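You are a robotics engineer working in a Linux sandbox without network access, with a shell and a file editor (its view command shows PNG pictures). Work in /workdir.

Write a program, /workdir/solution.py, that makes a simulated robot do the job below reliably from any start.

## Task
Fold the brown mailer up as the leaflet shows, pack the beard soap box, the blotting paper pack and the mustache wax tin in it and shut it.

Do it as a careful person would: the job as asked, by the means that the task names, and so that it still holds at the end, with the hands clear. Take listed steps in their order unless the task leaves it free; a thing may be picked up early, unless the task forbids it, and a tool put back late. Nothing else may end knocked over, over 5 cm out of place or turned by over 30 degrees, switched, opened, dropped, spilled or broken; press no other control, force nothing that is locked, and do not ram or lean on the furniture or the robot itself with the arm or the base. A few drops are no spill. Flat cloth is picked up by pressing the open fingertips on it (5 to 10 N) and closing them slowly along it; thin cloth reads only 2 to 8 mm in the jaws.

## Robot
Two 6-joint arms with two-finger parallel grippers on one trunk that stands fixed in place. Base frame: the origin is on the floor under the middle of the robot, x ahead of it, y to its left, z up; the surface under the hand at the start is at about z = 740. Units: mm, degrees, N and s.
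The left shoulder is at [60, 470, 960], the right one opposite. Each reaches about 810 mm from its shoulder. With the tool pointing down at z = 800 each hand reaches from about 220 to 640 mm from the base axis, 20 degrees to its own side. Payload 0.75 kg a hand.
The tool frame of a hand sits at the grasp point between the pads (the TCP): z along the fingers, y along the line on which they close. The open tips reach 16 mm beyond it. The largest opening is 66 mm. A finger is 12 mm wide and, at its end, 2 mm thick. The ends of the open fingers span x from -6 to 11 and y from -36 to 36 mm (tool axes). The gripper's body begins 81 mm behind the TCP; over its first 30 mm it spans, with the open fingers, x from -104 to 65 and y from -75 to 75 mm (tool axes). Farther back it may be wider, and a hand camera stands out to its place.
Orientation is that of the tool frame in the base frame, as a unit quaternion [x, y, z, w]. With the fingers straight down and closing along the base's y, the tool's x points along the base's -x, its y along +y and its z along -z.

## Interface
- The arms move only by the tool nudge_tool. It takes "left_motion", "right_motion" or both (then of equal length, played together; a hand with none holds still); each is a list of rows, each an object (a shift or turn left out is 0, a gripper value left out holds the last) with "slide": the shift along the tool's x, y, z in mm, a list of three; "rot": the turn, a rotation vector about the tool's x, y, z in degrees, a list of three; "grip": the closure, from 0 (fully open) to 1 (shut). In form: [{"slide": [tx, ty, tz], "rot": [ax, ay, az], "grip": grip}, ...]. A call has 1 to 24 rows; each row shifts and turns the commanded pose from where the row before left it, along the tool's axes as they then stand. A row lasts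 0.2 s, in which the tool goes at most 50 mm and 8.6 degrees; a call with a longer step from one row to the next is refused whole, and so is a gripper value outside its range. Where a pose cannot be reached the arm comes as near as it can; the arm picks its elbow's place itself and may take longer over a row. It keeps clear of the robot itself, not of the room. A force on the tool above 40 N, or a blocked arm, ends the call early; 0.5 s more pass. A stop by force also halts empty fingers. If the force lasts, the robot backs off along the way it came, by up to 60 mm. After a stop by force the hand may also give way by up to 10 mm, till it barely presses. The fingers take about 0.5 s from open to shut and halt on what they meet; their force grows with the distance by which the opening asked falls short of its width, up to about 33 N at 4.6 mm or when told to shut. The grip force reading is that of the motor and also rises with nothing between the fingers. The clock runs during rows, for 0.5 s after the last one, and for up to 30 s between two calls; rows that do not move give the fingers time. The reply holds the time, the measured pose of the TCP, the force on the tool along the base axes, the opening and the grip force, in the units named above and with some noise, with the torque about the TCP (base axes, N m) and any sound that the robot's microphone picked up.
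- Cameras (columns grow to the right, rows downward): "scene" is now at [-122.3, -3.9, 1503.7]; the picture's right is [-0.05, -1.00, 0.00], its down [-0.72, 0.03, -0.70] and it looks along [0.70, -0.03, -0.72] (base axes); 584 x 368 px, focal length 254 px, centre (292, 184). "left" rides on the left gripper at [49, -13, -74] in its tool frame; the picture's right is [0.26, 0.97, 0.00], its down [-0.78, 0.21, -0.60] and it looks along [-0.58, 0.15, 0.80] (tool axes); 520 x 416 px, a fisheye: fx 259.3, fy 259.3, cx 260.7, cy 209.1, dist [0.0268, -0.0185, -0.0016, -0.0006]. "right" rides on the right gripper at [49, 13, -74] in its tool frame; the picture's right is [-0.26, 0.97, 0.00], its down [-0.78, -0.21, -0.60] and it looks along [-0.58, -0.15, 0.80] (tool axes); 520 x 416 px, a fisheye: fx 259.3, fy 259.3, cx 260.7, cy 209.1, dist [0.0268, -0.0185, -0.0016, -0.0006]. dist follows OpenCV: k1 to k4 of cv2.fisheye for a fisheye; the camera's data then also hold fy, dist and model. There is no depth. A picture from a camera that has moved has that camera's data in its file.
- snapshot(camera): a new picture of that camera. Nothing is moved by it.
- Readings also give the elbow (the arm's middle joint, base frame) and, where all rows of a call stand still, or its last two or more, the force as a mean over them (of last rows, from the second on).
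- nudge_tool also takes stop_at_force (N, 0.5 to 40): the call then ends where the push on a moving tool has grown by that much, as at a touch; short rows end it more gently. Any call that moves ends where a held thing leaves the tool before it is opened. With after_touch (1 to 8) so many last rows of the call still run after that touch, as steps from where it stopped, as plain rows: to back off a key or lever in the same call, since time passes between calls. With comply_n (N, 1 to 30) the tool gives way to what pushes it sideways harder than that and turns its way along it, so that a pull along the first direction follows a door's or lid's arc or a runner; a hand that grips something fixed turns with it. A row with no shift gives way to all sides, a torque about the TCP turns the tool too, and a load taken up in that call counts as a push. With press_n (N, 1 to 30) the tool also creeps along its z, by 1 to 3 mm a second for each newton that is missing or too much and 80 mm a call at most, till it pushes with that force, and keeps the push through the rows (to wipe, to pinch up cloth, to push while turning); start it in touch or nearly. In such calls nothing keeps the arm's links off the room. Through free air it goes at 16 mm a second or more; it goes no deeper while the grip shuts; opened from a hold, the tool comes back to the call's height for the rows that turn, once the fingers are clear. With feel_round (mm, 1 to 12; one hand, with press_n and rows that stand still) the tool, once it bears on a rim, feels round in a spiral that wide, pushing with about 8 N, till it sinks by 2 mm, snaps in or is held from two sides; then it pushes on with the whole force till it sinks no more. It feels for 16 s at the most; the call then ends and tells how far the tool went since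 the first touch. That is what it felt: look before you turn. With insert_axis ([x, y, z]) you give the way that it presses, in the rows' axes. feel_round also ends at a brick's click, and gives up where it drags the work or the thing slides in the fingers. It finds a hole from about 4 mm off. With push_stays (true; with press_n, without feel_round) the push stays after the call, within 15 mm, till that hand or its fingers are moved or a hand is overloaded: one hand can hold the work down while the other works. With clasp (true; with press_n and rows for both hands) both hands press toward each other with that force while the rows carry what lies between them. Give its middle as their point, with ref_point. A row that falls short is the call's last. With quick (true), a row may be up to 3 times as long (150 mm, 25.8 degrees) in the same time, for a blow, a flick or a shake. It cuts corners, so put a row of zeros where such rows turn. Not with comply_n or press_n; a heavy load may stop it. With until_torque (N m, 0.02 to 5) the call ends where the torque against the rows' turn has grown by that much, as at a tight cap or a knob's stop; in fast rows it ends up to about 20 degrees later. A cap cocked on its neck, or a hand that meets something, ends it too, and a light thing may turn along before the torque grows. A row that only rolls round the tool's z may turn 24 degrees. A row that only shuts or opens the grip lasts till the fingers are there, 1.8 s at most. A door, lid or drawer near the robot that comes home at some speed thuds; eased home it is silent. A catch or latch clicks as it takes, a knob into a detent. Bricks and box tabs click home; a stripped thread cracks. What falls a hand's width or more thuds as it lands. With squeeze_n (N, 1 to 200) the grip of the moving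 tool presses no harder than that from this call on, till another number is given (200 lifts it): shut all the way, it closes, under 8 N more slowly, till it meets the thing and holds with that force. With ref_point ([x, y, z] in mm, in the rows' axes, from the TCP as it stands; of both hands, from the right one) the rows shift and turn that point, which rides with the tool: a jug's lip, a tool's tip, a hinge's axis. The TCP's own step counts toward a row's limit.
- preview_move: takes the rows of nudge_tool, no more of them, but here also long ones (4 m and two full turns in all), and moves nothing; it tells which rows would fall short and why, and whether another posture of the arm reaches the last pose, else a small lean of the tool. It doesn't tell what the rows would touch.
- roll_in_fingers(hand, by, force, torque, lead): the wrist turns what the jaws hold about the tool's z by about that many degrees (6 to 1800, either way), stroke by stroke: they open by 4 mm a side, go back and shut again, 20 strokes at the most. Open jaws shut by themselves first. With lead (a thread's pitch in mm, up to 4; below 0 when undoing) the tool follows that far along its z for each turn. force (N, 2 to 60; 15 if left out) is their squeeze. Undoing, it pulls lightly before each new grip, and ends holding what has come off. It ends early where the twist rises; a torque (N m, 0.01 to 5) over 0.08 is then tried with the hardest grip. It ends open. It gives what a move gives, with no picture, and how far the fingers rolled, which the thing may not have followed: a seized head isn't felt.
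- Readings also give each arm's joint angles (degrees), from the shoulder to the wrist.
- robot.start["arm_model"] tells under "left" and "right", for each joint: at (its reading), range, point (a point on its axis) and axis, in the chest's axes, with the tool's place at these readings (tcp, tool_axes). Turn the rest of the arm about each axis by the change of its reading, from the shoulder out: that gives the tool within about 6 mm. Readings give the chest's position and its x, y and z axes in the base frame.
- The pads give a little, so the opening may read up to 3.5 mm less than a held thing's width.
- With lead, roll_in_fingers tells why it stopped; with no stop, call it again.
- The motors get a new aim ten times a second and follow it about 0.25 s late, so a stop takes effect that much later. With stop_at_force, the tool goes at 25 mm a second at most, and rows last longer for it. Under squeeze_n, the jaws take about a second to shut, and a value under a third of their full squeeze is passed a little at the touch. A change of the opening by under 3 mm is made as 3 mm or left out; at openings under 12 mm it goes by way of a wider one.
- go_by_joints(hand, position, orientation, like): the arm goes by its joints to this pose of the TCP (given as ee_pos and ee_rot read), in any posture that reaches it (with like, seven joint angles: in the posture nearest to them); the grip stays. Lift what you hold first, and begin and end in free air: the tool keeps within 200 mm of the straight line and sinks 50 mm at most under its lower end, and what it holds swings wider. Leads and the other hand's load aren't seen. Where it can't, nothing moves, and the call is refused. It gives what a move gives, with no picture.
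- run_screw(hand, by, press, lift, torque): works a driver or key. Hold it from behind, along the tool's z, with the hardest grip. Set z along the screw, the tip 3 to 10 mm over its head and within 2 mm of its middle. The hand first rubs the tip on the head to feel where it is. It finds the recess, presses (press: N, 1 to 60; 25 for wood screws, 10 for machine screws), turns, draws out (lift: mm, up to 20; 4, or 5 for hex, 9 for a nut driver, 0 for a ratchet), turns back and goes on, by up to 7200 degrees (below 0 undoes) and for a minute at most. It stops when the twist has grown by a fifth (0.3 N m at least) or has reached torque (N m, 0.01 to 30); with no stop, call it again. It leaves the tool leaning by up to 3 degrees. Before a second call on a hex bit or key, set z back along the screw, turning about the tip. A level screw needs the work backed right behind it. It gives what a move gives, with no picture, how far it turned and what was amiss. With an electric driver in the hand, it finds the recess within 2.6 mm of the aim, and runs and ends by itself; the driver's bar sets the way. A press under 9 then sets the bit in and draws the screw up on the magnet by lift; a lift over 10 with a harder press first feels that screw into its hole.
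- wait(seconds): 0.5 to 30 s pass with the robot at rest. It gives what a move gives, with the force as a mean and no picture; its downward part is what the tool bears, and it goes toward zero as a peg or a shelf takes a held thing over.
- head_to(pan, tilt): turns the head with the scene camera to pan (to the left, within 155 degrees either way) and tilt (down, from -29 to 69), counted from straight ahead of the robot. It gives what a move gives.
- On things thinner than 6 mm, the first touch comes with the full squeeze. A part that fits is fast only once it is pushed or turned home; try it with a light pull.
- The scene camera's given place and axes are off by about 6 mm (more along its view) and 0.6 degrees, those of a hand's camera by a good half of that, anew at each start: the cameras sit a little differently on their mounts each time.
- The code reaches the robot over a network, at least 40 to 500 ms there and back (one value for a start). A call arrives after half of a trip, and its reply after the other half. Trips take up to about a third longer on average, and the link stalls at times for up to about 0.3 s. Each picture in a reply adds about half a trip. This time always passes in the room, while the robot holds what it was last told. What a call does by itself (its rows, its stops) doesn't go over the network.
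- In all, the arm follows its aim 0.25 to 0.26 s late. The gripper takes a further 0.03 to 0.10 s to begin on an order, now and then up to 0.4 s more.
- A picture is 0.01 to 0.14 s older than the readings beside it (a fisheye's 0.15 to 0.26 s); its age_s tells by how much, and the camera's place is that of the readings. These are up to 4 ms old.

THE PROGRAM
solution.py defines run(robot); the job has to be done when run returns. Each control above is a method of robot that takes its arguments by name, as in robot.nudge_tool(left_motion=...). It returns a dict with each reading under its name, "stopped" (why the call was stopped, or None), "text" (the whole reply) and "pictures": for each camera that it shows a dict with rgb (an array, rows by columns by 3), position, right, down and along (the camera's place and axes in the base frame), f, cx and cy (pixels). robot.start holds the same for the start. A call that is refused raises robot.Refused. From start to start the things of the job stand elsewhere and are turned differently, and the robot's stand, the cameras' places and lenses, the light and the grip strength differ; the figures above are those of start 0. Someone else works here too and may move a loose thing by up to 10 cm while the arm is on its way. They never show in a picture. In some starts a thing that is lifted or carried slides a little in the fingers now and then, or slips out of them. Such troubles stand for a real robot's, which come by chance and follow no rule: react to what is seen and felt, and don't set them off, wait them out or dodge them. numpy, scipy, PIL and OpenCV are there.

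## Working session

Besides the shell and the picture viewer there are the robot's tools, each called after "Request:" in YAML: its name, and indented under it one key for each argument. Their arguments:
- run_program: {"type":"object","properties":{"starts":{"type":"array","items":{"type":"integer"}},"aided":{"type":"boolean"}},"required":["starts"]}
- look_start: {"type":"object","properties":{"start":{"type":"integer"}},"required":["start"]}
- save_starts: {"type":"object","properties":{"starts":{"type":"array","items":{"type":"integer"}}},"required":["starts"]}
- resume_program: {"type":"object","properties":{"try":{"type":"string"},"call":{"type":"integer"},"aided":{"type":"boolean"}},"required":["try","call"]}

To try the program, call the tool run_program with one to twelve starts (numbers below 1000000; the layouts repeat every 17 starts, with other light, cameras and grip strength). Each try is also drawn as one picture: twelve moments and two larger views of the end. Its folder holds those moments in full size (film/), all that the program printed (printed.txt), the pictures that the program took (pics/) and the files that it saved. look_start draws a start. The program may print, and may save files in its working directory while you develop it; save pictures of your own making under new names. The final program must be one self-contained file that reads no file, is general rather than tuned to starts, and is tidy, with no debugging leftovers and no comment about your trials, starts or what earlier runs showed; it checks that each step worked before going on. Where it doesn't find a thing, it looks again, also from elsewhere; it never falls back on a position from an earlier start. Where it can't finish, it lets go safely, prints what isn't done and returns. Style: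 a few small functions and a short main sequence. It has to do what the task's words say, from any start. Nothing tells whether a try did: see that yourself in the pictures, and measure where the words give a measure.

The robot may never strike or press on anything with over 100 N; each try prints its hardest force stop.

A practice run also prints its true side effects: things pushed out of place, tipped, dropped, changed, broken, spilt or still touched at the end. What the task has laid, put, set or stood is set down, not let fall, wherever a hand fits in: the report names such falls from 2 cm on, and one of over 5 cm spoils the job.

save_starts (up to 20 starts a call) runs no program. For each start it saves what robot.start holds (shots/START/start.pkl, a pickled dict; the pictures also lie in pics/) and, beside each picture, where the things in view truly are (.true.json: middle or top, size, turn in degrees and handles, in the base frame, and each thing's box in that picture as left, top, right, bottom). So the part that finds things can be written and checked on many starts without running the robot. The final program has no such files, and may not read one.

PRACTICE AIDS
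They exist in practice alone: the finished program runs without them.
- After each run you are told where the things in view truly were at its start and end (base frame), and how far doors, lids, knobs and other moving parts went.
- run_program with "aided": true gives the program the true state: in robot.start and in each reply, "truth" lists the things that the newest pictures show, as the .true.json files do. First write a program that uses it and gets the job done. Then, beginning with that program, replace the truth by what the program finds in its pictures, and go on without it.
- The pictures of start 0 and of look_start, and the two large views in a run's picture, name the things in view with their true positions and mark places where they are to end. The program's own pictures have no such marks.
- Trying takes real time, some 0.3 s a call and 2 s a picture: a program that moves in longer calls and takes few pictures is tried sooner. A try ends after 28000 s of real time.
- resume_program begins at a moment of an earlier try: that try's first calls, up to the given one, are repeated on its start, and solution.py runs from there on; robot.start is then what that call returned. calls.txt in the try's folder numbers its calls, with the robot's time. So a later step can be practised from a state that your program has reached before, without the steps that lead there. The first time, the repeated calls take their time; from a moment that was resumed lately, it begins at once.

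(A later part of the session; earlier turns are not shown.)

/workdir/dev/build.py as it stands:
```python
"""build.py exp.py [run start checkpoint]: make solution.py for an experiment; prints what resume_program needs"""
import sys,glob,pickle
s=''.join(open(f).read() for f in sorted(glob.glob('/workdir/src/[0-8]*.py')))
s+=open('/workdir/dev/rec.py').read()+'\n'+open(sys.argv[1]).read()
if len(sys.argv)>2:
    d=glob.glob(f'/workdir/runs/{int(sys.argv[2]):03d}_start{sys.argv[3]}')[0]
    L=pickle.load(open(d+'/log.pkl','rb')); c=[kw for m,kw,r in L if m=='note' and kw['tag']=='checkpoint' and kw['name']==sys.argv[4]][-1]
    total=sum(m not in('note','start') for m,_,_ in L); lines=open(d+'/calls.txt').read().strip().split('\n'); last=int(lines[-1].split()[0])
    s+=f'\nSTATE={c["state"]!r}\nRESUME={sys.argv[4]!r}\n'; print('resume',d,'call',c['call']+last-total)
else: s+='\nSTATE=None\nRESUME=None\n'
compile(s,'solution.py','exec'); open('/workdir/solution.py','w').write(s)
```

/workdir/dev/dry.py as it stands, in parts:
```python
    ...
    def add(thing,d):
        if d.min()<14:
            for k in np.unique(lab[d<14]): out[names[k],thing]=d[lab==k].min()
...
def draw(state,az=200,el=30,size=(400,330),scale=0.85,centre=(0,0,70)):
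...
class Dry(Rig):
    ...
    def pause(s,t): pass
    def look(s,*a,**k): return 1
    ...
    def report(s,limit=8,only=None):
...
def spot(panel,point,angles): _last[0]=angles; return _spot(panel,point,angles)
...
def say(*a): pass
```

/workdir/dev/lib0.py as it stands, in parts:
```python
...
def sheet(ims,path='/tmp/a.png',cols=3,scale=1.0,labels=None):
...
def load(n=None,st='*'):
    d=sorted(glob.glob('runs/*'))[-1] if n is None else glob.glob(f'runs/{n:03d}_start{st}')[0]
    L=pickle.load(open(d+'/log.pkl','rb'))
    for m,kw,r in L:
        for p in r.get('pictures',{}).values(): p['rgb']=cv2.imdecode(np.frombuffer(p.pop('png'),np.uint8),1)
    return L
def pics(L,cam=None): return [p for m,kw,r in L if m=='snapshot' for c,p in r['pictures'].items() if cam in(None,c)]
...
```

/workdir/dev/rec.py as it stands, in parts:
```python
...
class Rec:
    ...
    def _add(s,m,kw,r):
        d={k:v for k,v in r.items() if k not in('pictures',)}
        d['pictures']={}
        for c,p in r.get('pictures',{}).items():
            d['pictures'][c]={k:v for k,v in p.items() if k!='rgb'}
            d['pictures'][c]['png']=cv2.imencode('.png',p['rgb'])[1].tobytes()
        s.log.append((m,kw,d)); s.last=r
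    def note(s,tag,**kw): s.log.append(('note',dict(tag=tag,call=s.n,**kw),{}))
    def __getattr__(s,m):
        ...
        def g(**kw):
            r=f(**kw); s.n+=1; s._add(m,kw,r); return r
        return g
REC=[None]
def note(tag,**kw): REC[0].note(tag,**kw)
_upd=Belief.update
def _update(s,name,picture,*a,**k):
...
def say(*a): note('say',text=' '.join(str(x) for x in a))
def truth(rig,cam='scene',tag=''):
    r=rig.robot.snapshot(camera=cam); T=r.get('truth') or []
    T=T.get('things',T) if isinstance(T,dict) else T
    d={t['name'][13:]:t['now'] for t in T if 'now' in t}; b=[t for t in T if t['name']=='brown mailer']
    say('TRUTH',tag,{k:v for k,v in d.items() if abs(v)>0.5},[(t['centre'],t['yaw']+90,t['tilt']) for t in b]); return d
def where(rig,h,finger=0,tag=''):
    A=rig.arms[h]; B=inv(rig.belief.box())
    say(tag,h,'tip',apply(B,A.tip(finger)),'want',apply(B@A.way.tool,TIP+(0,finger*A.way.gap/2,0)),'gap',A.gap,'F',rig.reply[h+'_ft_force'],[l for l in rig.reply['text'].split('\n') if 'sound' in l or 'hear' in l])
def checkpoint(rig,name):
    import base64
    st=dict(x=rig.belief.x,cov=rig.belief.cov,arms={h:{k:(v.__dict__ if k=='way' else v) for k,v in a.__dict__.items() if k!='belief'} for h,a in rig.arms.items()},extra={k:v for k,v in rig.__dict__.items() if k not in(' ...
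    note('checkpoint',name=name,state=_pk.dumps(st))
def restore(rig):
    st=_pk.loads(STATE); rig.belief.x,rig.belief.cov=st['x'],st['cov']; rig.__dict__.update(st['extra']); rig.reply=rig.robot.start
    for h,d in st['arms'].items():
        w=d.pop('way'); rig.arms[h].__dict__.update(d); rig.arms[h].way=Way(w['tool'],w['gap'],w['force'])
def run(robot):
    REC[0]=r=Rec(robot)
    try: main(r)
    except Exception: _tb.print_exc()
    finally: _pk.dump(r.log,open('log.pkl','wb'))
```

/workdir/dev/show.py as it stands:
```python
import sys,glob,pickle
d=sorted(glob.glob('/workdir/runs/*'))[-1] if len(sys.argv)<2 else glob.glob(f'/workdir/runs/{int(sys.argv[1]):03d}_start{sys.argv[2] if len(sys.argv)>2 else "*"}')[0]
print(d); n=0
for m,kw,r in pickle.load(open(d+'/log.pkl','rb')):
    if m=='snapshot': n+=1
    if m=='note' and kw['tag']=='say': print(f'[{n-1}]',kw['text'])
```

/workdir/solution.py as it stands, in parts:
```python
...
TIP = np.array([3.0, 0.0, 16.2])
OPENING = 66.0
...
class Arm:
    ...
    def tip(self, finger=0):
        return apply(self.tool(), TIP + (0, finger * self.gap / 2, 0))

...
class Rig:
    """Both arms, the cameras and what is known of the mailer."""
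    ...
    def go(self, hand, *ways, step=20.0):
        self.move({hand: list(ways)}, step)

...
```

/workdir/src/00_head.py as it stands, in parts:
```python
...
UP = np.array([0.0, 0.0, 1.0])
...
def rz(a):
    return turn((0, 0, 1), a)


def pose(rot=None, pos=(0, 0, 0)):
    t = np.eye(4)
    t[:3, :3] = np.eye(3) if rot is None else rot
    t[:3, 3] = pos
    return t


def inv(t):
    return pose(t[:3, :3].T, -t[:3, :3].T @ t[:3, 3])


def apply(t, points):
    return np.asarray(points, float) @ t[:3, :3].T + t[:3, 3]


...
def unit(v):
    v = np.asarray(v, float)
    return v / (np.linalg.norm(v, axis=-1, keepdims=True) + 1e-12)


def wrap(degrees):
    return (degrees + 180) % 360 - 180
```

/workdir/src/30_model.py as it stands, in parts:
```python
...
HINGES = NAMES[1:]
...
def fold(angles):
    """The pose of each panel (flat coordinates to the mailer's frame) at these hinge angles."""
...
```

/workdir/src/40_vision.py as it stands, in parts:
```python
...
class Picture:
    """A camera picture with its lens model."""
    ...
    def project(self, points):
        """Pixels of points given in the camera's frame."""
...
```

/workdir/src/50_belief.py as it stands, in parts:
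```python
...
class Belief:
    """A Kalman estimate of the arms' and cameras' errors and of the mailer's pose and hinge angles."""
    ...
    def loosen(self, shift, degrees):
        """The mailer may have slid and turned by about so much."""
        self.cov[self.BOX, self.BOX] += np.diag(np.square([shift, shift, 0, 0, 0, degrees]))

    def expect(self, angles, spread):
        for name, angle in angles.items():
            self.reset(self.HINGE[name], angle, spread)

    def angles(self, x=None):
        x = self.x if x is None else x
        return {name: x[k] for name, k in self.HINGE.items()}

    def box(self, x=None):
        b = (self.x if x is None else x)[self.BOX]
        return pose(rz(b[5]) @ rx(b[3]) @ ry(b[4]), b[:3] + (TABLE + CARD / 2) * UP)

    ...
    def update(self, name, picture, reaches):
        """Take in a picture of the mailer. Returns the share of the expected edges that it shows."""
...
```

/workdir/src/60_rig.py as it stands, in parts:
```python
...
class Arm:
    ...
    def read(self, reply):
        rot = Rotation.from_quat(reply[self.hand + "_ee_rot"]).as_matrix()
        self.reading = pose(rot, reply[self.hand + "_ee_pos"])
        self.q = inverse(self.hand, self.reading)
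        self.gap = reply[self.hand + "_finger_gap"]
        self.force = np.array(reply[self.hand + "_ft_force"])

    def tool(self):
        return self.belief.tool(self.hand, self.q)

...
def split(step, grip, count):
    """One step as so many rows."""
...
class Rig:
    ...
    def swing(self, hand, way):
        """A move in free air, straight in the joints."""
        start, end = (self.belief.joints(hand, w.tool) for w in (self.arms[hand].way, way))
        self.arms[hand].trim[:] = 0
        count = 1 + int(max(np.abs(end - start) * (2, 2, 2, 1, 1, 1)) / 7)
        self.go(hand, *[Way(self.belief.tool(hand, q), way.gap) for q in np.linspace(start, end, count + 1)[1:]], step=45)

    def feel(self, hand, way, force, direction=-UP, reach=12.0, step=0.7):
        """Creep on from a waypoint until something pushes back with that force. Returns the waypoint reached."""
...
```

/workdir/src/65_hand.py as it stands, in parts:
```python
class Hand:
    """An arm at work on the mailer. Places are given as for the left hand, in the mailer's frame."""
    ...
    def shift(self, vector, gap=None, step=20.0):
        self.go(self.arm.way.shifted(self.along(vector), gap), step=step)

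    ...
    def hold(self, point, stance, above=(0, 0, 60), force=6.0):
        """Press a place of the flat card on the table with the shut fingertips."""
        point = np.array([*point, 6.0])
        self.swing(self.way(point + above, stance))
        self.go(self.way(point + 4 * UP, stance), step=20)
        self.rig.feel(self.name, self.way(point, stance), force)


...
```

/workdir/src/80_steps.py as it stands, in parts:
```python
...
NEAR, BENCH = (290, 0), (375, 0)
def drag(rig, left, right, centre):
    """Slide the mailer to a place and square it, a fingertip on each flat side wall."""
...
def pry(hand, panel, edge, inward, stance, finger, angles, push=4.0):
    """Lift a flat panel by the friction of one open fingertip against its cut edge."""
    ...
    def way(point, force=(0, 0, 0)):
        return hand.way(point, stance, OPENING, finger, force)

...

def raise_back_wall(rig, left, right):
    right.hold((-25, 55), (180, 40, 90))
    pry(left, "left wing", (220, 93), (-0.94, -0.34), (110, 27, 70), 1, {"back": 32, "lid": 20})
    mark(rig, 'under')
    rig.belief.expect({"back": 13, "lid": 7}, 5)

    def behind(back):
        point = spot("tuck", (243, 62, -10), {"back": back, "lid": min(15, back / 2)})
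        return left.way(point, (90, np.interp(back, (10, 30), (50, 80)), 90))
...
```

View /workdir/start0/pics/000_scene.png

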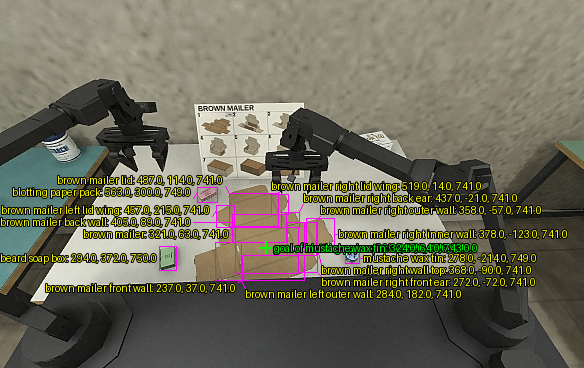

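```bash
cd /workdir; python3 - <<'E'
import pickle
L=pickle.load(open('runs/013_start15/log.pkl','rb'))
for m,kw,r in L:
    if m=='snapshot':
        T=r['truth']; T=T.get('things',T) if isinstance(T,dict) else T
        for t in T: print({k:v for k,v in t.items() if k not in('box',)}) if t['name'] in('brown mailer','brown mailer lid') or 'mailer' not in t['name'] else print(t['name'],end='; ')
        print(r['text']); break
E
```

```text
{'name': 'brown mailer', 'centre': [325.0, -6.0, 741.0], 'size': [186.0, 113.0, 3.0], 'yaw': -87.0, 'tilt': 0, 'foot_top_z': [740.0, 743.0]}
{'name': 'beard soap box', 'centre': [407.0, 363.0, 750.0], 'size': [66.0, 42.0, 20.0], 'yaw': -117.0, 'tilt': 0, 'foot_top_z': [740.0, 760.0]}
brown mailer inside; {'name': 'blotting paper pack', 'centre': [553.0, 312.0, 749.0], 'size': [62.0, 38.0, 18.0], 'yaw': 105.0, 'tilt': 0, 'foot_top_z': [740.0, 758.0]}
{'name': 'mustache wax tin', 'centre': [384.0, -289.0, 749.0], 'size': [41.0, 42.0, 19.0], 'yaw': -163.0, 'tilt': 0, 'foot_top_z': [740.0, 759.0]}
brown mailer left inner wall; brown mailer right outer wall; brown mailer left wall top; brown mailer right wall top; brown mailer right back ear; brown mailer left outer wall; brown mailer right front ear; brown mailer right inner wall; brown mailer back wall; brown mailer front wall; brown mailer left back ear; taken
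```

```bash
cd /workdir; python3 - <<'E'
import pickle,glob
for d in ('006_start15','013_start15'):
  L=pickle.load(open(f'runs/{d}/log.pkl','rb'))
  names=set()
  for m,kw,r in L:
    T=r.get('truth')
    if T:
        T=T.get('things',T) if isinstance(T,dict) else T
        for t in T:
            if t['name'] not in names: names.add(t['name']); print(m,{k:v for k,v in t.items() if k not in('box',)}) if d[2]=='6' and ('lid' in t['name'] or 'tuck' in t['name'] or 'inside' in t['name']) else None
  print(sorted(names))
E
cat runs/013_start15/calls.txt | tail -5
```

```text
start {'name': 'brown mailer inside', 'top': [322.0, -7.0, 743.0], 'size': [142.0, 86.0], 'yaw': -86.0}
start {'name': 'brown mailer left lid wing', 'centre': [485.0, 109.0, 741.0], 'handles': [[495.0, 133.0, 741.0]], 'moves': 'turns', 'axis': [1.0, 0.07, 0.0], 'pivot': [485.0, 86.0, 741.0], 'now': 0.0, 'shut_open': [90.0, 0.0]}
nudge_tool {'name': 'brown mailer lid', 'centre': [492.0, 4.0, 741.0], 'moves': 'turns', 'axis': [0.07, -1.0, 0.0], 'pivot': [437.0, 1.0, 741.0], 'now': -0.0, 'shut_open': [90.0, 0.0]}
nudge_tool {'name': 'brown mailer right lid wing', 'centre': [499.0, -101.0, 741.0], 'handles': [[512.0, -123.0, 741.0]], 'moves': 'turns', 'axis': [-1.0, -0.07, 0.0], 'pivot': [496.0, -78.0, 741.0], 'now': 0.0, 'shut_open': [90.0, 0.0]}
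['beard soap box', 'blotting paper pack', 'brown mailer', 'brown mailer back wall', 'brown mailer front wall', 'brown mailer inside', 'brown mailer left back ear', 'brown mailer left front ear', 'brown mailer left inner wall', 'brown mailer left lid wing', 'brown mailer left outer wall', 'brown mailer left wall top', 'brown mailer lid', 'brown mailer right back ear', 'brown mailer right front ear', 'brown mailer right inner wall', 'brown mailer right lid wing', 'brown mailer right outer wall', 'brown mailer right wall top', 'mustache wax tin']
['beard soap box', 'blotting paper pack', 'brown mailer', 'brown mailer back wall', 'brown mailer front wall', 'brown mailer inside', 'brown mailer left back ear', 'brown mailer left front ear', 'brown mailer left inner wall', 'brown mailer left outer wall', 'brown mailer left wall top', 'brown mailer right back ear', 'brown mailer right front ear', 'brown mailer right inner wall', 'brown mailer right outer wall', 'brown mailer right wall top', 'mustache wax tin']
128 336.2 s wait
129 336.5 s snapshot
130 340.0 s nudge_tool
131 340.3 s snapshot
132 343.9 s nudge_tool
```

```bash
cd /workdir; python3 - <<'E'
import re
s=open('dev/rec.py').read()
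a=s.index('def truth('); b=s.index('def where(')
s=s[:a]+'''def short(n): return n[13:].replace('lid wing','wing').replace('wall top','top').replace(' wall','').replace(' flap','')
def truth(rig,cam='scene',tag=''):
    R=REC[0]; T=[]
    for c in cam.split():
        t=rig.robot.snapshot(camera=c).get('truth') or []; T+=t.get('things',t) if isinstance(t,dict) else t
    d={short(t['name']):t['now'] for t in T if 'now' in t}; b=[(*t['centre'],wrap(t['yaw']+90),t['tilt']) for t in T if t['name']=='brown mailer'][:1]
    bel=rig.belief.angles(); sh=lambda k:k.replace('left ','L').replace('right ','R').replace(' ear','E')
    note('state',label=tag,angles={**bel,**d},box=pose(rz(b[0][3]),np.add(b[0][:3],(0,0,.4))) if b else rig.belief.box(),**{h:(a.tool(),a.gap) for h,a in rig.arms.items()})
    say('T',tag,' '.join(f'{sh(k)} {d[k]:.0f}'+(f'({bel[k]:.0f})' if abs(bel[k]-d[k])>2.5 and SHOW_BELIEF else '') for k in HINGES if k in d and (abs(d[k])>1.5 or SHOW_BELIEF and abs(bel[k])>3)),'| box',*[f'{v:.0f}' for v in (b[0] if b else ())],'bel',rig.belief.x[Belief.BOX][[0,1,5]],'F',*[np.round(a.force).astype(int) for a in rig.arms.values()]); return d
SHOW_BELIEF=False
def mark(rig,label,cam='scene'):
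    truth(rig,cam,label); checkpoint(rig,label)
'''+s[b:]
s=s.replace("s._add(m,kw,r); return r","s._add(m,kw,r)\n            for l in r.get('text','').split('\\n'):\n                if 'click' in l or 'thud' in l or 'sound' in l or 'crack' in l: say('SOUND',l[:120])\n            return r")
s=s.replace("except Exception: _tb.print_exc()","except Exception: _tb.print_exc(); say('ERR',_tb.format_exc()[-500:])")
open('dev/rec.py','w').write(s)
E
cat > dev/view.py <<'E'
"""view.py run start labels(comma) [az,el;az,el] [scale] [centre]: render true states; label@cam shows the snapshot"""
exec(open('/workdir/dev/dry.py').read())
L=load(int(sys.argv[1]),sys.argv[2]); labels=sys.argv[3].split(',')
views=[tuple(map(float,v.split(','))) for v in (sys.argv[4] if len(sys.argv)>4 else '200,30').split(';')]
scale=float(sys.argv[5]) if len(sys.argv)>5 else .85; centre=eval(sys.argv[6]) if len(sys.argv)>6 else (0,0,70)
S={}; last={}
for m,kw,r in L:
    if m=='snapshot': last.update(r['pictures'])
    if m=='note' and kw['tag']=='state': S[kw['label']]=dict(kw,pics=dict(last))
ims=[];lab=[]
for l in labels:
    if '@' in l:
        l,c=l.split('@'); p=S[l]['pics'][c]
        if c=='scene':
            P=Picture(p); u,v=P.project(apply(inv(P.pose)@S[l]['box'],(0,0,50))).astype(int); u=np.clip(u,80,504); v=np.clip(v,66,302); ims.append(cv2.resize(p['rgb'][v-66:v+66,u-80:u+80],(400,330),interpolation=cv2.INTER_CUBIC))
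        else: ims.append(cv2.resize(p['rgb'],(412,330),interpolation=cv2.INTER_AREA))
        lab.append(l)
    else:
        for a,e in views: ims.append(draw(S[l],a,e,scale=scale,centre=centre)); lab.append(l)
sheet(ims,cols=min(4,len(ims)) if len(ims)!=6 else 3,labels=lab)
E
python3 - <<'E'
s=open('/workdir/src/80_steps.py').read()
a=s.index('def raise_back_wall')
s=s[:a]+'''def behind_lid(hand, back):
    point = spot("tuck", (243, 62, -10), {"back": back, "lid": min(15, back / 2)})
    return hand.way(point, (90, np.interp(back, (10, 30), (50, 80)), 90))


def lift_lid(rig, left, right):
    right.hold((-25, -5), (180, 45, 90))
    pry(left, "left wing", (220, 93), (-0.94, -0.34), (110, 27, 70), 1, {"back": 32, "lid": 20})
    mark(rig, 'pried')
    rig.belief.expect({"back": 13, "lid": 7}, 5)
    left.shift((10, 60, 0))
    left.swing(left.way((243, 130, 40), (90, 50, 90)))
    left.go(left.way((243, 100, 12), (90, 50, 90)), left.way((243, 62, 12), (90, 50, 90)))
    mark(rig, 'under')
    left.go(*[behind_lid(left, a) for a in range(15, 61, 15)])
    rig.pause(3)
    mark(rig, 'lifted')
'''
open('/workdir/src/80_steps.py','w').write(s)
E
cat > /tmp/d.py <<'E'
exec(open('/workdir/dev/dry.py').read())
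rig=Dry((317,-7,4)); left,right=Hand(rig,'left'),Hand(rig,'right')
mark(rig,'drag'); drag(rig,left,right,NEAR); mark(rig,'pry'); lift_lid(rig,left,right)
rig.report()
E
python3 /tmp/d.py
cat > dev/e8.py <<'E'
def main(robot):
    rig=Rig(robot); restore(rig); left,right=Hand(rig,'left'),Hand(rig,'right')
    drag(rig,left,right,NEAR); mark(rig,'dragged')
    say(rig.look('scene',(7,4,3,2)),rig.look('left'),rig.look('right')); mark(rig,'looked')
    lift_lid(rig,left,right)
E
python3 dev/build.py dev/e8.py 6 15 cal
```

```text
drag [0-110] l: reach 412 roll 1..55 bend 18..80 twist 2..26 r: reach 413 roll 1..52 bend 23..80 twist -4..25
pry [111-205] l: reach 549 roll 28..36 bend 27..67 twist -52..20 r: reach 388 roll 40..112 bend 23..30 twist -49..10
     l:tip+/Lwing 1@186, l:tip+/lid 7@202
pried [206-243] l: reach 536 roll 29..66 bend 49..67 twist -112..-46
     l:f-/lid 4@243, l:f+/tuck 4@243, l:f-/tuck 1@243
under [244-272] l: reach 534 roll 66..106 bend 49..66 twist -140..-107
     l:f-/lid 3@269, l:f+/tuck 0@246, l:f-/tuck 0@244, l:tip-/tuck 0@249, l:tip+/tuck 0@249, l:f-/Lwing 7@261, l:tip-/lid 8@269, r:d405/Rwing 0@272, r:d405/lid 3@272
resume /workdir/runs/006_start15 call 20
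```

```bash
cd /workdir; python3 - <<'E'
s=open('/workdir/src/80_steps.py').read()
s=s.replace("right.hold((-25, -5), (180, 45, 90))","right.hold((-30, -5), (-90, 35, 90))").replace("range(15, 61, 15)","(15, 30, 45, 60, 72, 82)")
s+='''    left.go(*[behind_lid(left, a) for a in (65, 50, 35)])
    left.shift((0, 100, 0))
    right.shift((0, 40, 60))
    mark(rig, 'released')
'''
open('/workdir/src/80_steps.py','w').write(s)
E
python3 /tmp/d.py; python3 dev/build.py dev/e8.py 6 15 cal
```

```text
drag [0-110] l: reach 412 roll 1..55 bend 18..80 twist 2..26 r: reach 413 roll 1..52 bend 23..80 twist -4..25
pry [111-214] l: reach 549 roll 28..36 bend 27..67 twist -52..20 r: reach 404 roll 39..75 bend 17..30 twist 15..104
     l:tip+/Lwing 1@195, l:tip+/lid 7@211
pried [215-252] l: reach 536 roll 29..66 bend 49..67 twist -112..-46
     l:f-/lid 4@252, l:f+/tuck 4@252, l:f-/tuck 1@252
under [253-291] l: reach 534 roll 66..113 bend 49..66 twist -147..-107
     l:f-/lid 3@278, l:f+/tuck 0@255, l:f-/tuck 0@253, l:tip-/tuck 0@258, l:tip+/tuck 0@258, l:f-/Lwing 7@270, l:tip-/lid 8@278
lifted [292-335] l: reach 471 roll 94..112 bend 63..74 twist -146..-136 r: reach 400 roll 63..74 bend 17..21 twist 81..91
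     l:f-/lid 4@308, l:tip-/tuck 0@302, l:f-/tuck 0@292, l:tip-/lid 7@295, l:f+/tuck 0@312, l:tip+/tuck 3@312, l:f-/Lwing 7@308
resume /workdir/runs/006_start15 call 20
```

Request:
resume_program:
  try: "006_start15"
  call: 20
  aided: true

```text
start 15: the program ran to its end; ended at 139 s after 66 calls; force stops 0; side effects: none; picture: runs/014_start15/film.png
truly, at the start (base frame, mm): brown mailer middle [318.0, -7.0, 741.0], turned -86.0 degrees; beard soap box middle [407.0, 363.0, 750.0], turned -117.0 degrees; brown mailer inside top [322.0, -7.0, 743.0], turned -86.0 degrees; blotting paper pack middle [553.0, 312.0, 749.0], turned 105.0 degrees; mustache wax tin middle [384.0, -289.0, 749.0], turned -163.0 degrees; brown mailer left inner wall middle [305.0, 186.0, 741.0], turned to 0.0 degrees (shut 90.0, open 0.0); brown mailer left wall top middle [307.0, 152.0, 741.0], turned to 0.0 degrees (shut 90.0, open 0.0); brown mailer right front ear middle [239.0, -128.0, 741.0], turned to -0.0 degrees (shut 90.0, open 0.0); brown mailer right outer wall middle [326.0, -132.0, 741.0], turned to -0.0 degrees (shut 90.0, open 0.0); brown mailer left back ear middle [397.0, 113.0, 741.0], turned to 0.0 degrees (shut 90.0, open 0.0); brown mailer front wall middle [230.0, -13.0, 741.0], turned to 0.0 degrees (shut 90.0, open 0.0); brown mailer left outer wall middle [309.0, 117.0, 741.0], turned to -0.0 degrees (shut 90.0, open 0.0); brown mailer right wall top middle [328.0, -167.0, 741.0], turned to 0.0 degrees (shut 90.0, open 0.0); brown mailer right inner wall middle [331.0, -201.0, 741.0], turned to 0.0 degrees (shut 90.0, open 0.0); brown mailer right back ear middle [412.0, -116.0, 741.0], turned to 0.0 degrees (shut 90.0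, open 0.0); brown mailer left lid wing middle [485.0, 109.0, 741.0], turned to 0.0 degrees (shut 90.0, open 0.0)
truly, at the end (base frame, mm): brown mailer middle [300.0, 0.0, 741.0], turned -87.0 degrees; beard soap box middle [407.0, 363.0, 750.0], turned -117.0 degrees; brown mailer inside top [304.0, 0.0, 743.0], turned -87.0 degrees; blotting paper pack middle [553.0, 312.0, 749.0], turned 105.0 degrees; mustache wax tin middle [384.0, -289.0, 749.0], turned -163.0 degrees; brown mailer front wall middle [212.0, -4.0, 742.0], turned to 0.3 degrees (shut 90.0, open 0.0); brown mailer right outer wall middle [306.0, -125.0, 742.0], turned to 0.0 degrees (shut 90.0, open 0.0); brown mailer right front ear middle [219.0, -119.0, 742.0], turned to 0.0 degrees (shut 90.0, open 0.0); brown mailer right wall top middle [307.0, -160.0, 742.0], turned to 0.0 degrees (shut 90.0, open 0.0); brown mailer left lid wing middle [470.0, 113.0, 742.0], turned to 0.8 degrees (shut 90.0, open 0.0); brown mailer back wall middle [388.0, 4.0, 742.0], turned to 0.6 degrees (shut 90.0, open 0.0); brown mailer right back ear middle [392.0, -111.0, 742.0], turned to 0.0 degrees (shut 90.0, open 0.0); brown mailer right inner wall middle [309.0, -194.0, 742.0], turned to -0.0 degrees (shut 90.0, open 0.0); brown mailer left back ear middle [382.0, 118.0, 742.0], turned to 0.0 degrees (shut 90.0, open 0.0); brown mailer left front ear middle [208.0, 111.0, 742.0], turned to 0.0 degrees (shut 90.0, open 0.0); brown mailer left outer wall middle [295.0, 125.0, 742.0], turned to 0.0 degrees (shut 90.0, open 0.0)
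truly, parts that move: brown mailer left inner wall turns from 90 (shut) to 0 (open) degrees: 0 at the start, 0 to 0 on the way, -0 at the end; brown mailer left wall top turns from 90 (shut) to 0 (open) degrees: 0 at the start, 0 to 0 on the way, 0 at the end; brown mailer right front ear turns from 90 (shut) to 0 (open) degrees: -0 at the start, -0 to -0 on the way, 0 at the end; brown mailer right outer wall turns from 90 (shut) to 0 (open) degrees: -0 at the start, -0 to -0 on the way, 0 at the end; brown mailer left back ear turns from 90 (shut) to 0 (open) degrees: 0 at the start, 0 to 0 on the way, 0 at the end; brown mailer front wall turns from 90 (shut) to 0 (open) degrees: 0 at the start, 0 to 0.3 on the way, 0.3 at the end; brown mailer left outer wall turns from 90 (shut) to 0 (open) degrees: -0 at the start, -0 to -0 on the way, 0 at the end; brown mailer right wall top turns from 90 (shut) to 0 (open) degrees: 0 at the start, 0 to 0 on the way, 0 at the end
```

```bash
cd /workdir; python3 dev/show.py
```

```text
/workdir/runs/014_start15
[0] T dragged  | box 301 -3 742 2 0 bel [290.   0.   0.] F [ 0  0 -2] [ 0  0 -2]
[3] 0.9702797202797203 0.725 0.8133704735376045
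[4] T looked  | box 301 -3 742 2 0 bel [300.9  -1.5   2.5] F [ 0  0 -2] [ 0  0 -2]
[5] T pried  | box 300 1 741 2 0 bel [300.9  -1.5   2.5] F [ 2 -1 -1] [-3 -2  8]
[6] T under  | box 300 1 741 2 0 bel [300.9  -1.5   2.5] F [-3  1  1] [-2 -3  8]
[7] T lifted  | box 300 1 741 2 0 bel [300.9  -1.5   2.5] F [ 1 -1 -2] [-1 -2  8]
[8] T released  | box 300 0 741 3 0 bel [300.9  -1.5   2.5] F [ 1 -2 -3] [ 1  2 -1]
```

View /workdir/runs/014_start15/film.png

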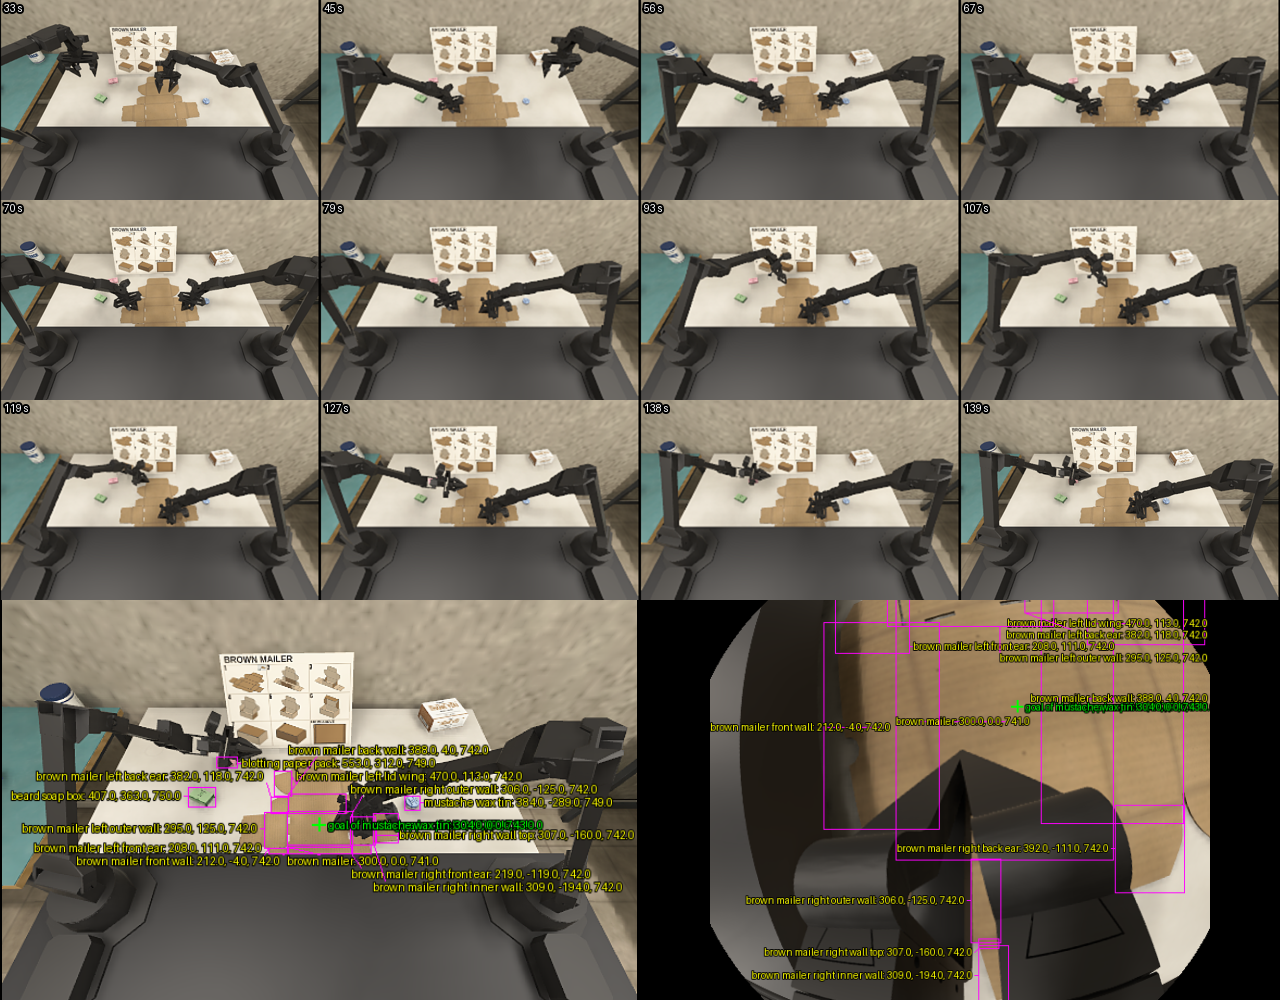

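```bash
cd /workdir; cat > dev/moves.py <<'E'
"""moves.py run start hand from_label to_label [finger]"""
exec(open('/workdir/dev/lib.py').read())
L=load(int(sys.argv[1]),sys.argv[2]); h=sys.argv[3]; on=sys.argv[4]=='-'; f=int(sys.argv[6]) if len(sys.argv)>6 else 0; gap=0
for m,kw,r in L:
    if h+'_finger_gap' in r: gap=r[h+'_finger_gap']
    if m!='note': continue
    if kw['tag']=='state':
        if kw['label']==sys.argv[5]: break
        on=on or kw['label']==sys.argv[4]
        if on: print('--',kw['label'])
    if on and kw['tag']=='moved' and kw['h']==h:
        B=inv(kw['box']); P=TIP+(0,f*gap/2,0); print(kw['call'],'want',apply(B@kw['want'],P).round(1),'is',apply(B@kw['tool'],P).round(1),'cmdF',kw['force'].round(0),'F',kw['ft'],'gap',gap)
E
python3 dev/moves.py 14 15 left looked released 1; grep -o "back wall turns[^;]*\|lid turns[^;]*" -r runs/014_start15/*.txt | head
```

```text
-- looked
44 want [226.6  95.4  60. ] is [226.6  94.8  60.3] cmdF [0. 0. 0.] F [-4.4, 2.2, 0.4] gap 66.0
45 want [226.6  95.4   8. ] is [225.4  95.1   7.5] cmdF [0. 0. 0.] F [0.4, 0.3, 0.7] gap 66.0
46 want [226.6  95.4   4. ] is [225.5  95.7   4.1] cmdF [0. 0. 0.] F [0.3, 0.1, 1.2] gap 66.0
47 want [226.5  95.4   3.3] is [224.8  95.8   2.3] cmdF [0. 0. 0.] F [0.4, 0.9, 2.6] gap 65.8
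48 want [226.4  95.3   2.7] is [224.8  95.8   2.3] cmdF [0. 0. 0.] F [0.4, 0.5, 4.0] gap 65.5
49 want [220.   93.    2.9] is [220.3  95.2   2.3] cmdF [-4. -2. -0.] F [7.0, -0.1, -1.4] gap 66.0
51 want [171.8  93.  115.5] is [159.9  84.9 108.7] cmdF [-2. -1. -3.] F [3.3, -2.4, -1.9] gap 66.0
53 want [183.4  99.8 130.3] is [181.6  98.1 130.1] cmdF [0. 0. 0.] F [2.0, -0.9, -0.7] gap 66.0
-- pried
55 want [193.4 159.8 130.3] is [192.6 159.1 128.9] cmdF [0. 0. 0.] F [2.9, -2.6, -0.9] gap 66.0
56 want [243. 130.  40.] is [243.  128.7  39.9] cmdF [0. 0. 0.] F [-2.4, 0.3, 0.8] gap 0.0
57 want [243.  62.  12.] is [241.5  59.9  12.9] cmdF [0. 0. 0.] F [-3.1, 1.1, 0.6] gap 0.0
-- under
60 want [ 60.1  62.  186.2] is [ 59.8  61.4 184.5] cmdF [0. 0. 0.] F [2.5, -1.4, -2.3] gap 0.0
-- lifted
63 want [195.1  62.  124.3] is [195.5  61.3 123.1] cmdF [0. 0. 0.] F [-2.5, 1.1, 0.5] gap 0.0
64 want [195.1 162.  124.3] is [195.3 162.5 121.4] cmdF [0. 0. 0.] F [2.3, -0.4, -2.1] gap 0.0
```

```bash
cd /workdir; cat > dev/e9.py <<'E'
def main(robot):
    rig=Rig(robot); restore(rig); left,right=Hand(rig,'left'),Hand(rig,'right')
    right.hold((-30, -5), (-90, 35, 90))
    edge,inward=np.array([220,93,0.]),unit([-.94,-.34,0]); stance=(110,27,70)
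    way=lambda p,f=(0,0,0): left.way(p,stance,OPENING,1,f)
    outside=edge-7*inward
    left.swing(way(outside+60*UP)); left.go(way(outside+20*UP)); rig.belief.loosen(3,1); say(rig.look('left')); mark(rig,'above','left')
    left.go(way(outside+8*UP)); rig.feel('left',way(outside+4*UP),2.0); level=(left.tip(1)[2]+.6)*UP; say(left.tip(1))
    mark(rig,'down','left')
    left.go(way(edge+level),way(edge+level,4*inward),step=2); say(left.tip(1)); mark(rig,'poke','left')
    for t in (.02,.04,.07,.1,.2):
        part={'back':32*t,'lid':20*t}; radial=fold(part)['lid'][:3,:3]@inward
        left.go(way(spot('left wing',edge,part)+level,4*radial),step=2); say(left.tip(1),spot('left wing',edge,part)+level); mark(rig,f't{t}','left')
E
python3 dev/build.py dev/e9.py 14 15 looked
```

```text
resume /workdir/runs/014_start15 call 51
```

Request:
resume_program:
  try: "014_start15"
  call: 51
  aided: true

```text
start 15: the program ran to its end; ended at 120 s after 41 calls; force stops 0; side effects: worder box is still touched; worder box left dust is still touched; picture: runs/015_start15/film.png
truly, at the start (base frame, mm): brown mailer middle [318.0, -7.0, 741.0], turned -86.0 degrees; beard soap box middle [407.0, 363.0, 750.0], turned -117.0 degrees; brown mailer inside top [322.0, -7.0, 743.0], turned -86.0 degrees; blotting paper pack middle [553.0, 312.0, 749.0], turned 105.0 degrees; mustache wax tin middle [384.0, -289.0, 749.0], turned -163.0 degrees; brown mailer left inner wall middle [305.0, 186.0, 741.0], turned to 0.0 degrees (shut 90.0, open 0.0); brown mailer left wall top middle [307.0, 152.0, 741.0], turned to 0.0 degrees (shut 90.0, open 0.0); brown mailer right front ear middle [239.0, -128.0, 741.0], turned to -0.0 degrees (shut 90.0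, open 0.0); brown mailer right outer wall middle [326.0, -132.0, 741.0], turned to -0.0 degrees (shut 90.0, open 0.0); brown mailer left back ear middle [397.0, 113.0, 741.0], turned to 0.0 degrees (shut 90.0, open 0.0); brown mailer front wall middle [230.0, -13.0, 741.0], turned to 0.0 degrees (shut 90.0, open 0.0); brown mailer left outer wall middle [309.0, 117.0, 741.0], turned to -0.0 degrees (shut 90.0, open 0.0); brown mailer right wall top middle [328.0, -167.0, 741.0], turned to 0.0 degrees (shut 90.0, open 0.0); brown mailer right inner wall middle [331.0, -201.0, 741.0], turned to 0.0 degrees (shut 90.0, open 0.0); brown mailer right back ear middle [412.0, -116.0, 741.0], turned to 0.0 degrees (shut 90.0, open 0.0); brown mailer left lid wing middle [485.0, 109.0, 741.0], turned to 0.0 degrees (shut 90.0, open 0.0)
truly, at the end (base frame, mm): brown mailer middle [301.0, 2.0, 741.0], turned -88.0 degrees; beard soap box middle [407.0, 363.0, 750.0], turned -117.0 degrees; brown mailer inside top [305.0, 2.0, 743.0], turned -88.0 degrees; blotting paper pack middle [553.0, 312.0, 749.0], turned 105.0 degrees; mustache wax tin middle [384.0, -289.0, 749.0], turned -163.0 degrees; brown mailer left lid wing middle [470.0, 114.0, 757.0], turned to 1.1 degrees (shut 90.0, open 0.0); brown mailer front wall middle [213.0, -2.0, 742.0], turned to 0.1 degrees (shut 90.0, open 0.0); brown mailer lid middle [474.0, 9.0, 756.0], turned to 3.8 degrees (shut 90.0, open 0.0); brown mailer tuck flap middle [556.0, 12.0, 769.0], turned to 0.0 degrees (shut 90.0, open 0.0); brown mailer left back ear middle [383.0, 120.0, 744.0], turned to 0.0 degrees (shut 90.0, open 0.0); brown mailer back wall middle [389.0, 6.0, 744.0], turned to 5.3 degrees (shut 90.0, open 0.0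); brown mailer right outer wall middle [306.0, -123.0, 742.0], turned to 0.0 degrees (shut 90.0, open 0.0); brown mailer right front ear middle [219.0, -116.0, 742.0], turned to 0.0 degrees (shut 90.0, open 0.0); brown mailer left front ear middle [210.0, 113.0, 742.0], turned to 0.0 degrees (shut 90.0, open 0.0); brown mailer left outer wall middle [296.0, 127.0, 741.0], turned to 0.0 degrees (shut 90.0, open 0.0); brown mailer right wall top middle [308.0, -158.0, 742.0], turned to 0.0 degrees (shut 90.0, open 0.0)
truly, parts that move: brown mailer left inner wall turns from 90 (shut) to 0 (open) degrees: 0 at the start, 0 to 0 on the way, -0 at the end; brown mailer left wall top turns from 90 (shut) to 0 (open) degrees: 0 at the start, 0 to 0 on the way, 0 at the end; brown mailer right front ear turns from 90 (shut) to 0 (open) degrees: -0 at the start, -0 to -0 on the way, 0 at the end; brown mailer right outer wall turns from 90 (shut) to 0 (open) degrees: -0 at the start, -0 to 0.1 on the way, 0 at the end; brown mailer left back ear turns from 90 (shut) to 0 (open) degrees: 0 at the start, 0 to 0 on the way, 0 at the end; brown mailer front wall turns from 90 (shut) to 0 (open) degrees: 0 at the start, 0 to 0.1 on the way, 0.1 at the end; brown mailer left outer wall turns from 90 (shut) to 0 (open) degrees: -0 at the start, -0 to -0 on the way, 0 at the end; brown mailer right wall top turns from 90 (shut) to 0 (open) degrees: 0 at the start, 0 to 0 on the way, 0 at the end
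```

```bash
cd /workdir; python3 dev/show.py; python3 - <<'E'
exec(open('/workdir/dev/lib.py').read())
P=pics(load(),'left')
sheet([cv2.resize(p['rgb'][150:290,270:430],None,fx=2.5,fy=2.5,interpolation=cv2.INTER_CUBIC) for p in P[1:]],cols=4,labels='above down poke .02 .04 .07 .1 .2'.split())
E
```

```text
/workdir/runs/015_start15
[0] 0.8614864864864865
[1] T above  | box 303 0 741 2 0 bel [301.6   2.    2.2] F [1 0 1] [-2 -4  7]
[1] [228.   93.4   2.1]
[2] T down  | box 303 1 741 2 0 bel [301.6   2.    2.2] F [-3  2  5] [-1 -3  9]
[2] [219.2  94.6   2.1]
[3] T poke  | box 303 1 741 2 0 bel [301.6   2.    2.2] F [ 8 -1 -1] [-1 -4 10]
[3] [218.1  95.5   2.3] [220.   93.    5.2]
[4] T t0.02  | box 302 2 741 2 0 bel [301.6   2.    2.2] F [ 9  0 -2] [-2 -4  9]
[4] [217.7  95.6   4. ] [219.9  93.    7.7]
[5] T t0.04  | box 302 2 741 2 0 bel [301.6   2.    2.2] F [ 9  0 -3] [-2 -4  8]
[5] [217.5  95.6   8.2] [219.7  93.   11.5]
[6] T t0.07 back 2 | box 301 2 741 2 0 bel [301.6   2.    2.2] F [ 8  1 -2] [-3 -5 10]
[6] [216.8  96.8  11.1] [219.5  93.   15.3]
[7] T t0.1 back 2 | box 301 2 741 2 0 bel [301.6   2.    2.2] F [ 7  0 -2] [-1 -4  9]
[7] [215.4  96.9  23.4] [218.   93.   27.8]
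[8] T t0.2 back 5 lid 4 | box 301 2 741 2 0 bel [301.6   2.    2.2] F [ 8  1 -2] [-2 -4  9]
```

View /tmp/a.png

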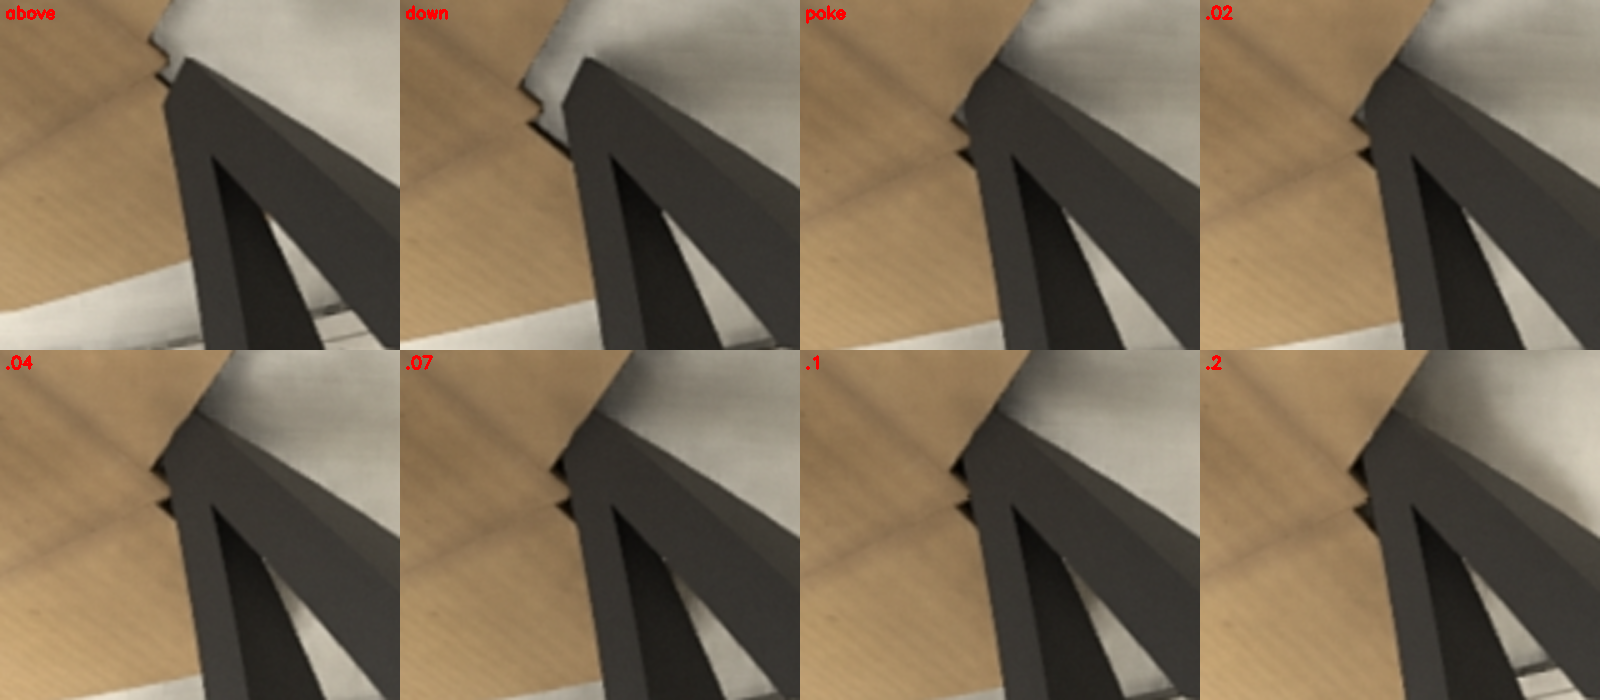

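```bash
cd /workdir; cat > dev/e10.py <<'E'
def main(robot):
    rig=Rig(robot); restore(rig); left,right=Hand(rig,'left'),Hand(rig,'right')
    edge,inward=np.array([220,93,0.]),unit([-.94,-.34,0]); stance=(110,27,70); level=2.7*UP
    way=lambda p,f=(0,0,0): left.way(p,stance,OPENING,1,f)
    for t in (.3,.4,.5,.6,.7,.85,1):
        part={'back':32*t,'lid':20*t}; radial=fold(part)['lid'][:3,:3]@inward
        left.go(way(spot('left wing',edge,part)+level,4*radial),step=5); say(left.tip(1),spot('left wing',edge,part)+level); mark(rig,f't{t}','left')
    rig.pause(3); left.shift(-20*radial,step=5); mark(rig,'off','left')
E
python3 dev/build.py dev/e10.py 15 15 t0.2
```

```text
resume /workdir/runs/015_start15 call 92
```

Request:
resume_program:
  try: "015_start15"
  call: 92
  aided: true

```text
start 15: the program ran to its end; ended at 139 s after 17 calls; force stops 0; side effects: worder box is still touched; picture: runs/016_start15/film.png
truly, at the start (base frame, mm): brown mailer middle [318.0, -7.0, 741.0], turned -86.0 degrees; beard soap box middle [407.0, 363.0, 750.0], turned -117.0 degrees; brown mailer inside top [322.0, -7.0, 743.0], turned -86.0 degrees; blotting paper pack middle [553.0, 312.0, 749.0], turned 105.0 degrees; mustache wax tin middle [384.0, -289.0, 749.0], turned -163.0 degrees; brown mailer left inner wall middle [305.0, 186.0, 741.0], turned to 0.0 degrees (shut 90.0, open 0.0); brown mailer left wall top middle [307.0, 152.0, 741.0], turned to 0.0 degrees (shut 90.0, open 0.0); brown mailer right front ear middle [239.0, -128.0, 741.0], turned to -0.0 degrees (shut 90.0, open 0.0); brown mailer right outer wall middle [326.0, -132.0, 741.0], turned to -0.0 degrees (shut 90.0, open 0.0); brown mailer left back ear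 middle [397.0, 113.0, 741.0], turned to 0.0 degrees (shut 90.0, open 0.0); brown mailer front wall middle [230.0, -13.0, 741.0], turned to 0.0 degrees (shut 90.0, open 0.0); brown mailer left outer wall middle [309.0, 117.0, 741.0], turned to -0.0 degrees (shut 90.0, open 0.0); brown mailer right wall top middle [328.0, -167.0, 741.0], turned to 0.0 degrees (shut 90.0, open 0.0); brown mailer right inner wall middle [331.0, -201.0, 741.0], turned to 0.0 degrees (shut 90.0, open 0.0); brown mailer right back ear middle [412.0, -116.0, 741.0], turned to 0.0 degrees (shut 90.0, open 0.0); brown mailer left lid wing middle [485.0, 109.0, 741.0], turned to 0.0 degrees (shut 90.0, open 0.0)
truly, at the end (base frame, mm): brown mailer middle [301.0, 2.0, 741.0], turned -88.0 degrees; beard soap box middle [407.0, 363.0, 750.0], turned -117.0 degrees; brown mailer inside top [305.0, 2.0, 743.0], turned -88.0 degrees; blotting paper pack middle [553.0, 312.0, 749.0], turned 105.0 degrees; mustache wax tin middle [384.0, -289.0, 749.0], turned -163.0 degrees; brown mailer front wall middle [213.0, -1.0, 742.0], turned to 0.3 degrees (shut 90.0, open 0.0); brown mailer back wall middle [389.0, 6.0, 742.0], turned to 0.7 degrees (shut 90.0, open 0.0); brown mailer right outer wall middle [306.0, -123.0, 742.0], turned to 0.0 degrees (shut 90.0, open 0.0); brown mailer right front ear middle [219.0, -116.0, 742.0], turned to 0.0 degrees (shut 90.0, open 0.0); brown mailer left front ear middle [210.0, 114.0, 742.0], turned to 0.0 degrees (shut 90.0, open 0.0); brown mailer left outer wall middle [296.0, 127.0, 742.0], turned to 0.0 degrees (shut 90.0, open 0.0); brown mailer left lid wing middle [472.0, 114.0, 742.0], turned to 0.9 degrees (shut 90.0, open 0.0); brown mailer right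 wall top middle [308.0, -157.0, 742.0], turned to 0.0 degrees (shut 90.0, open 0.0); brown mailer right back ear middle [392.0, -109.0, 742.0], turned to 0.0 degrees (shut 90.0, open 0.0); brown mailer left back ear middle [383.0, 121.0, 742.0], turned to 0.0 degrees (shut 90.0, open 0.0); brown mailer left wall top middle [295.0, 162.0, 742.0], turned to 0.0 degrees (shut 90.0, open 0.0)
truly, parts that move: brown mailer left inner wall turns from 90 (shut) to 0 (open) degrees: 0 at the start, 0 to 0 on the way, -0 at the end; brown mailer left wall top turns from 90 (shut) to 0 (open) degrees: 0 at the start, 0 to 0 on the way, 0 at the end; brown mailer right front ear turns from 90 (shut) to 0 (open) degrees: -0 at the start, -0 to -0 on the way, 0 at the end; brown mailer right outer wall turns from 90 (shut) to 0 (open) degrees: -0 at the start, -0 to 0.1 on the way, 0 at the end; brown mailer left back ear turns from 90 (shut) to 0 (open) degrees: 0 at the start, 0 to 0 on the way, 0 at the end; brown mailer front wall turns from 90 (shut) to 0 (open) degrees: 0 at the start, 0 to 0.3 on the way, 0.3 at the end; brown mailer left outer wall turns from 90 (shut) to 0 (open) degrees: -0 at the start, -0 to -0 on the way, 0 at the end; brown mailer right wall top turns from 90 (shut) to 0 (open) degrees: 0 at the start, 0 to 0 on the way, 0 at the end
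```

```bash
cd /workdir; python3 dev/show.py; python3 - <<'E'
exec(open('/workdir/dev/lib.py').read())
P=pics(load(),'left')
sheet([cv2.resize(p['rgb'][130:290,230:430],None,fx=1.6,fy=1.6,interpolation=cv2.INTER_CUBIC) for p in P],cols=4,labels='.3 .4 .5 .6 .7 .85 1 off'.split())
E
```

```text
/workdir/runs/016_start15
[-1] [213.   96.8  35.8] [215.4  93.   40.2]
[0] T t0.3 back 8 lid 6 Lwing 2 | box 301 2 741 2 0 bel [301.6   2.    2.2] F [ 8  0 -2] [-3 -4  9]
[0] [209.9  96.7  48.2] [211.9  93.   52.4]
[1] T t0.4 back 11 lid 9 Lwing 3 | box 301 2 741 2 0 bel [301.6   2.    2.2] F [ 8  0 -2] [-3 -5 10]
[1] [188.   80.   58.1] [207.4  93.   64.1]
[2] T t0.5  | box 301 2 741 2 0 bel [301.6   2.    2.2] F [ 3 -3 -2] [-2 -3  8]
[2] [185.4  81.7  69.8] [202.   93.   75.5]
[3] T t0.6  | box 301 2 741 2 0 bel [301.6   2.    2.2] F [ 4 -2 -2] [-1 -2  9]
[3] [180.2  83.1  80.8] [195.6  93.   86.4]
[4] T t0.7  | box 301 2 741 2 0 bel [301.6   2.    2.2] F [ 3 -2 -2] [-1 -3  8]
[4] [170.5  85.6  95.5] [184.6  93.  101.6]
[5] T t0.85  | box 301 2 741 2 0 bel [301.6   2.    2.2] F [ 4 -2 -2] [-1 -3  8]
[5] [158.8  86.6 109.1] [171.8  93.  115.3]
[6] T t1  | box 301 2 741 2 0 bel [301.6   2.    2.2] F [ 2 -2 -1] [-1 -3  8]
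[7] T off  | box 301 2 741 2 0 bel [301.6   2.    2.2] F [ 0 -1 -2] [-2 -2  8]
```

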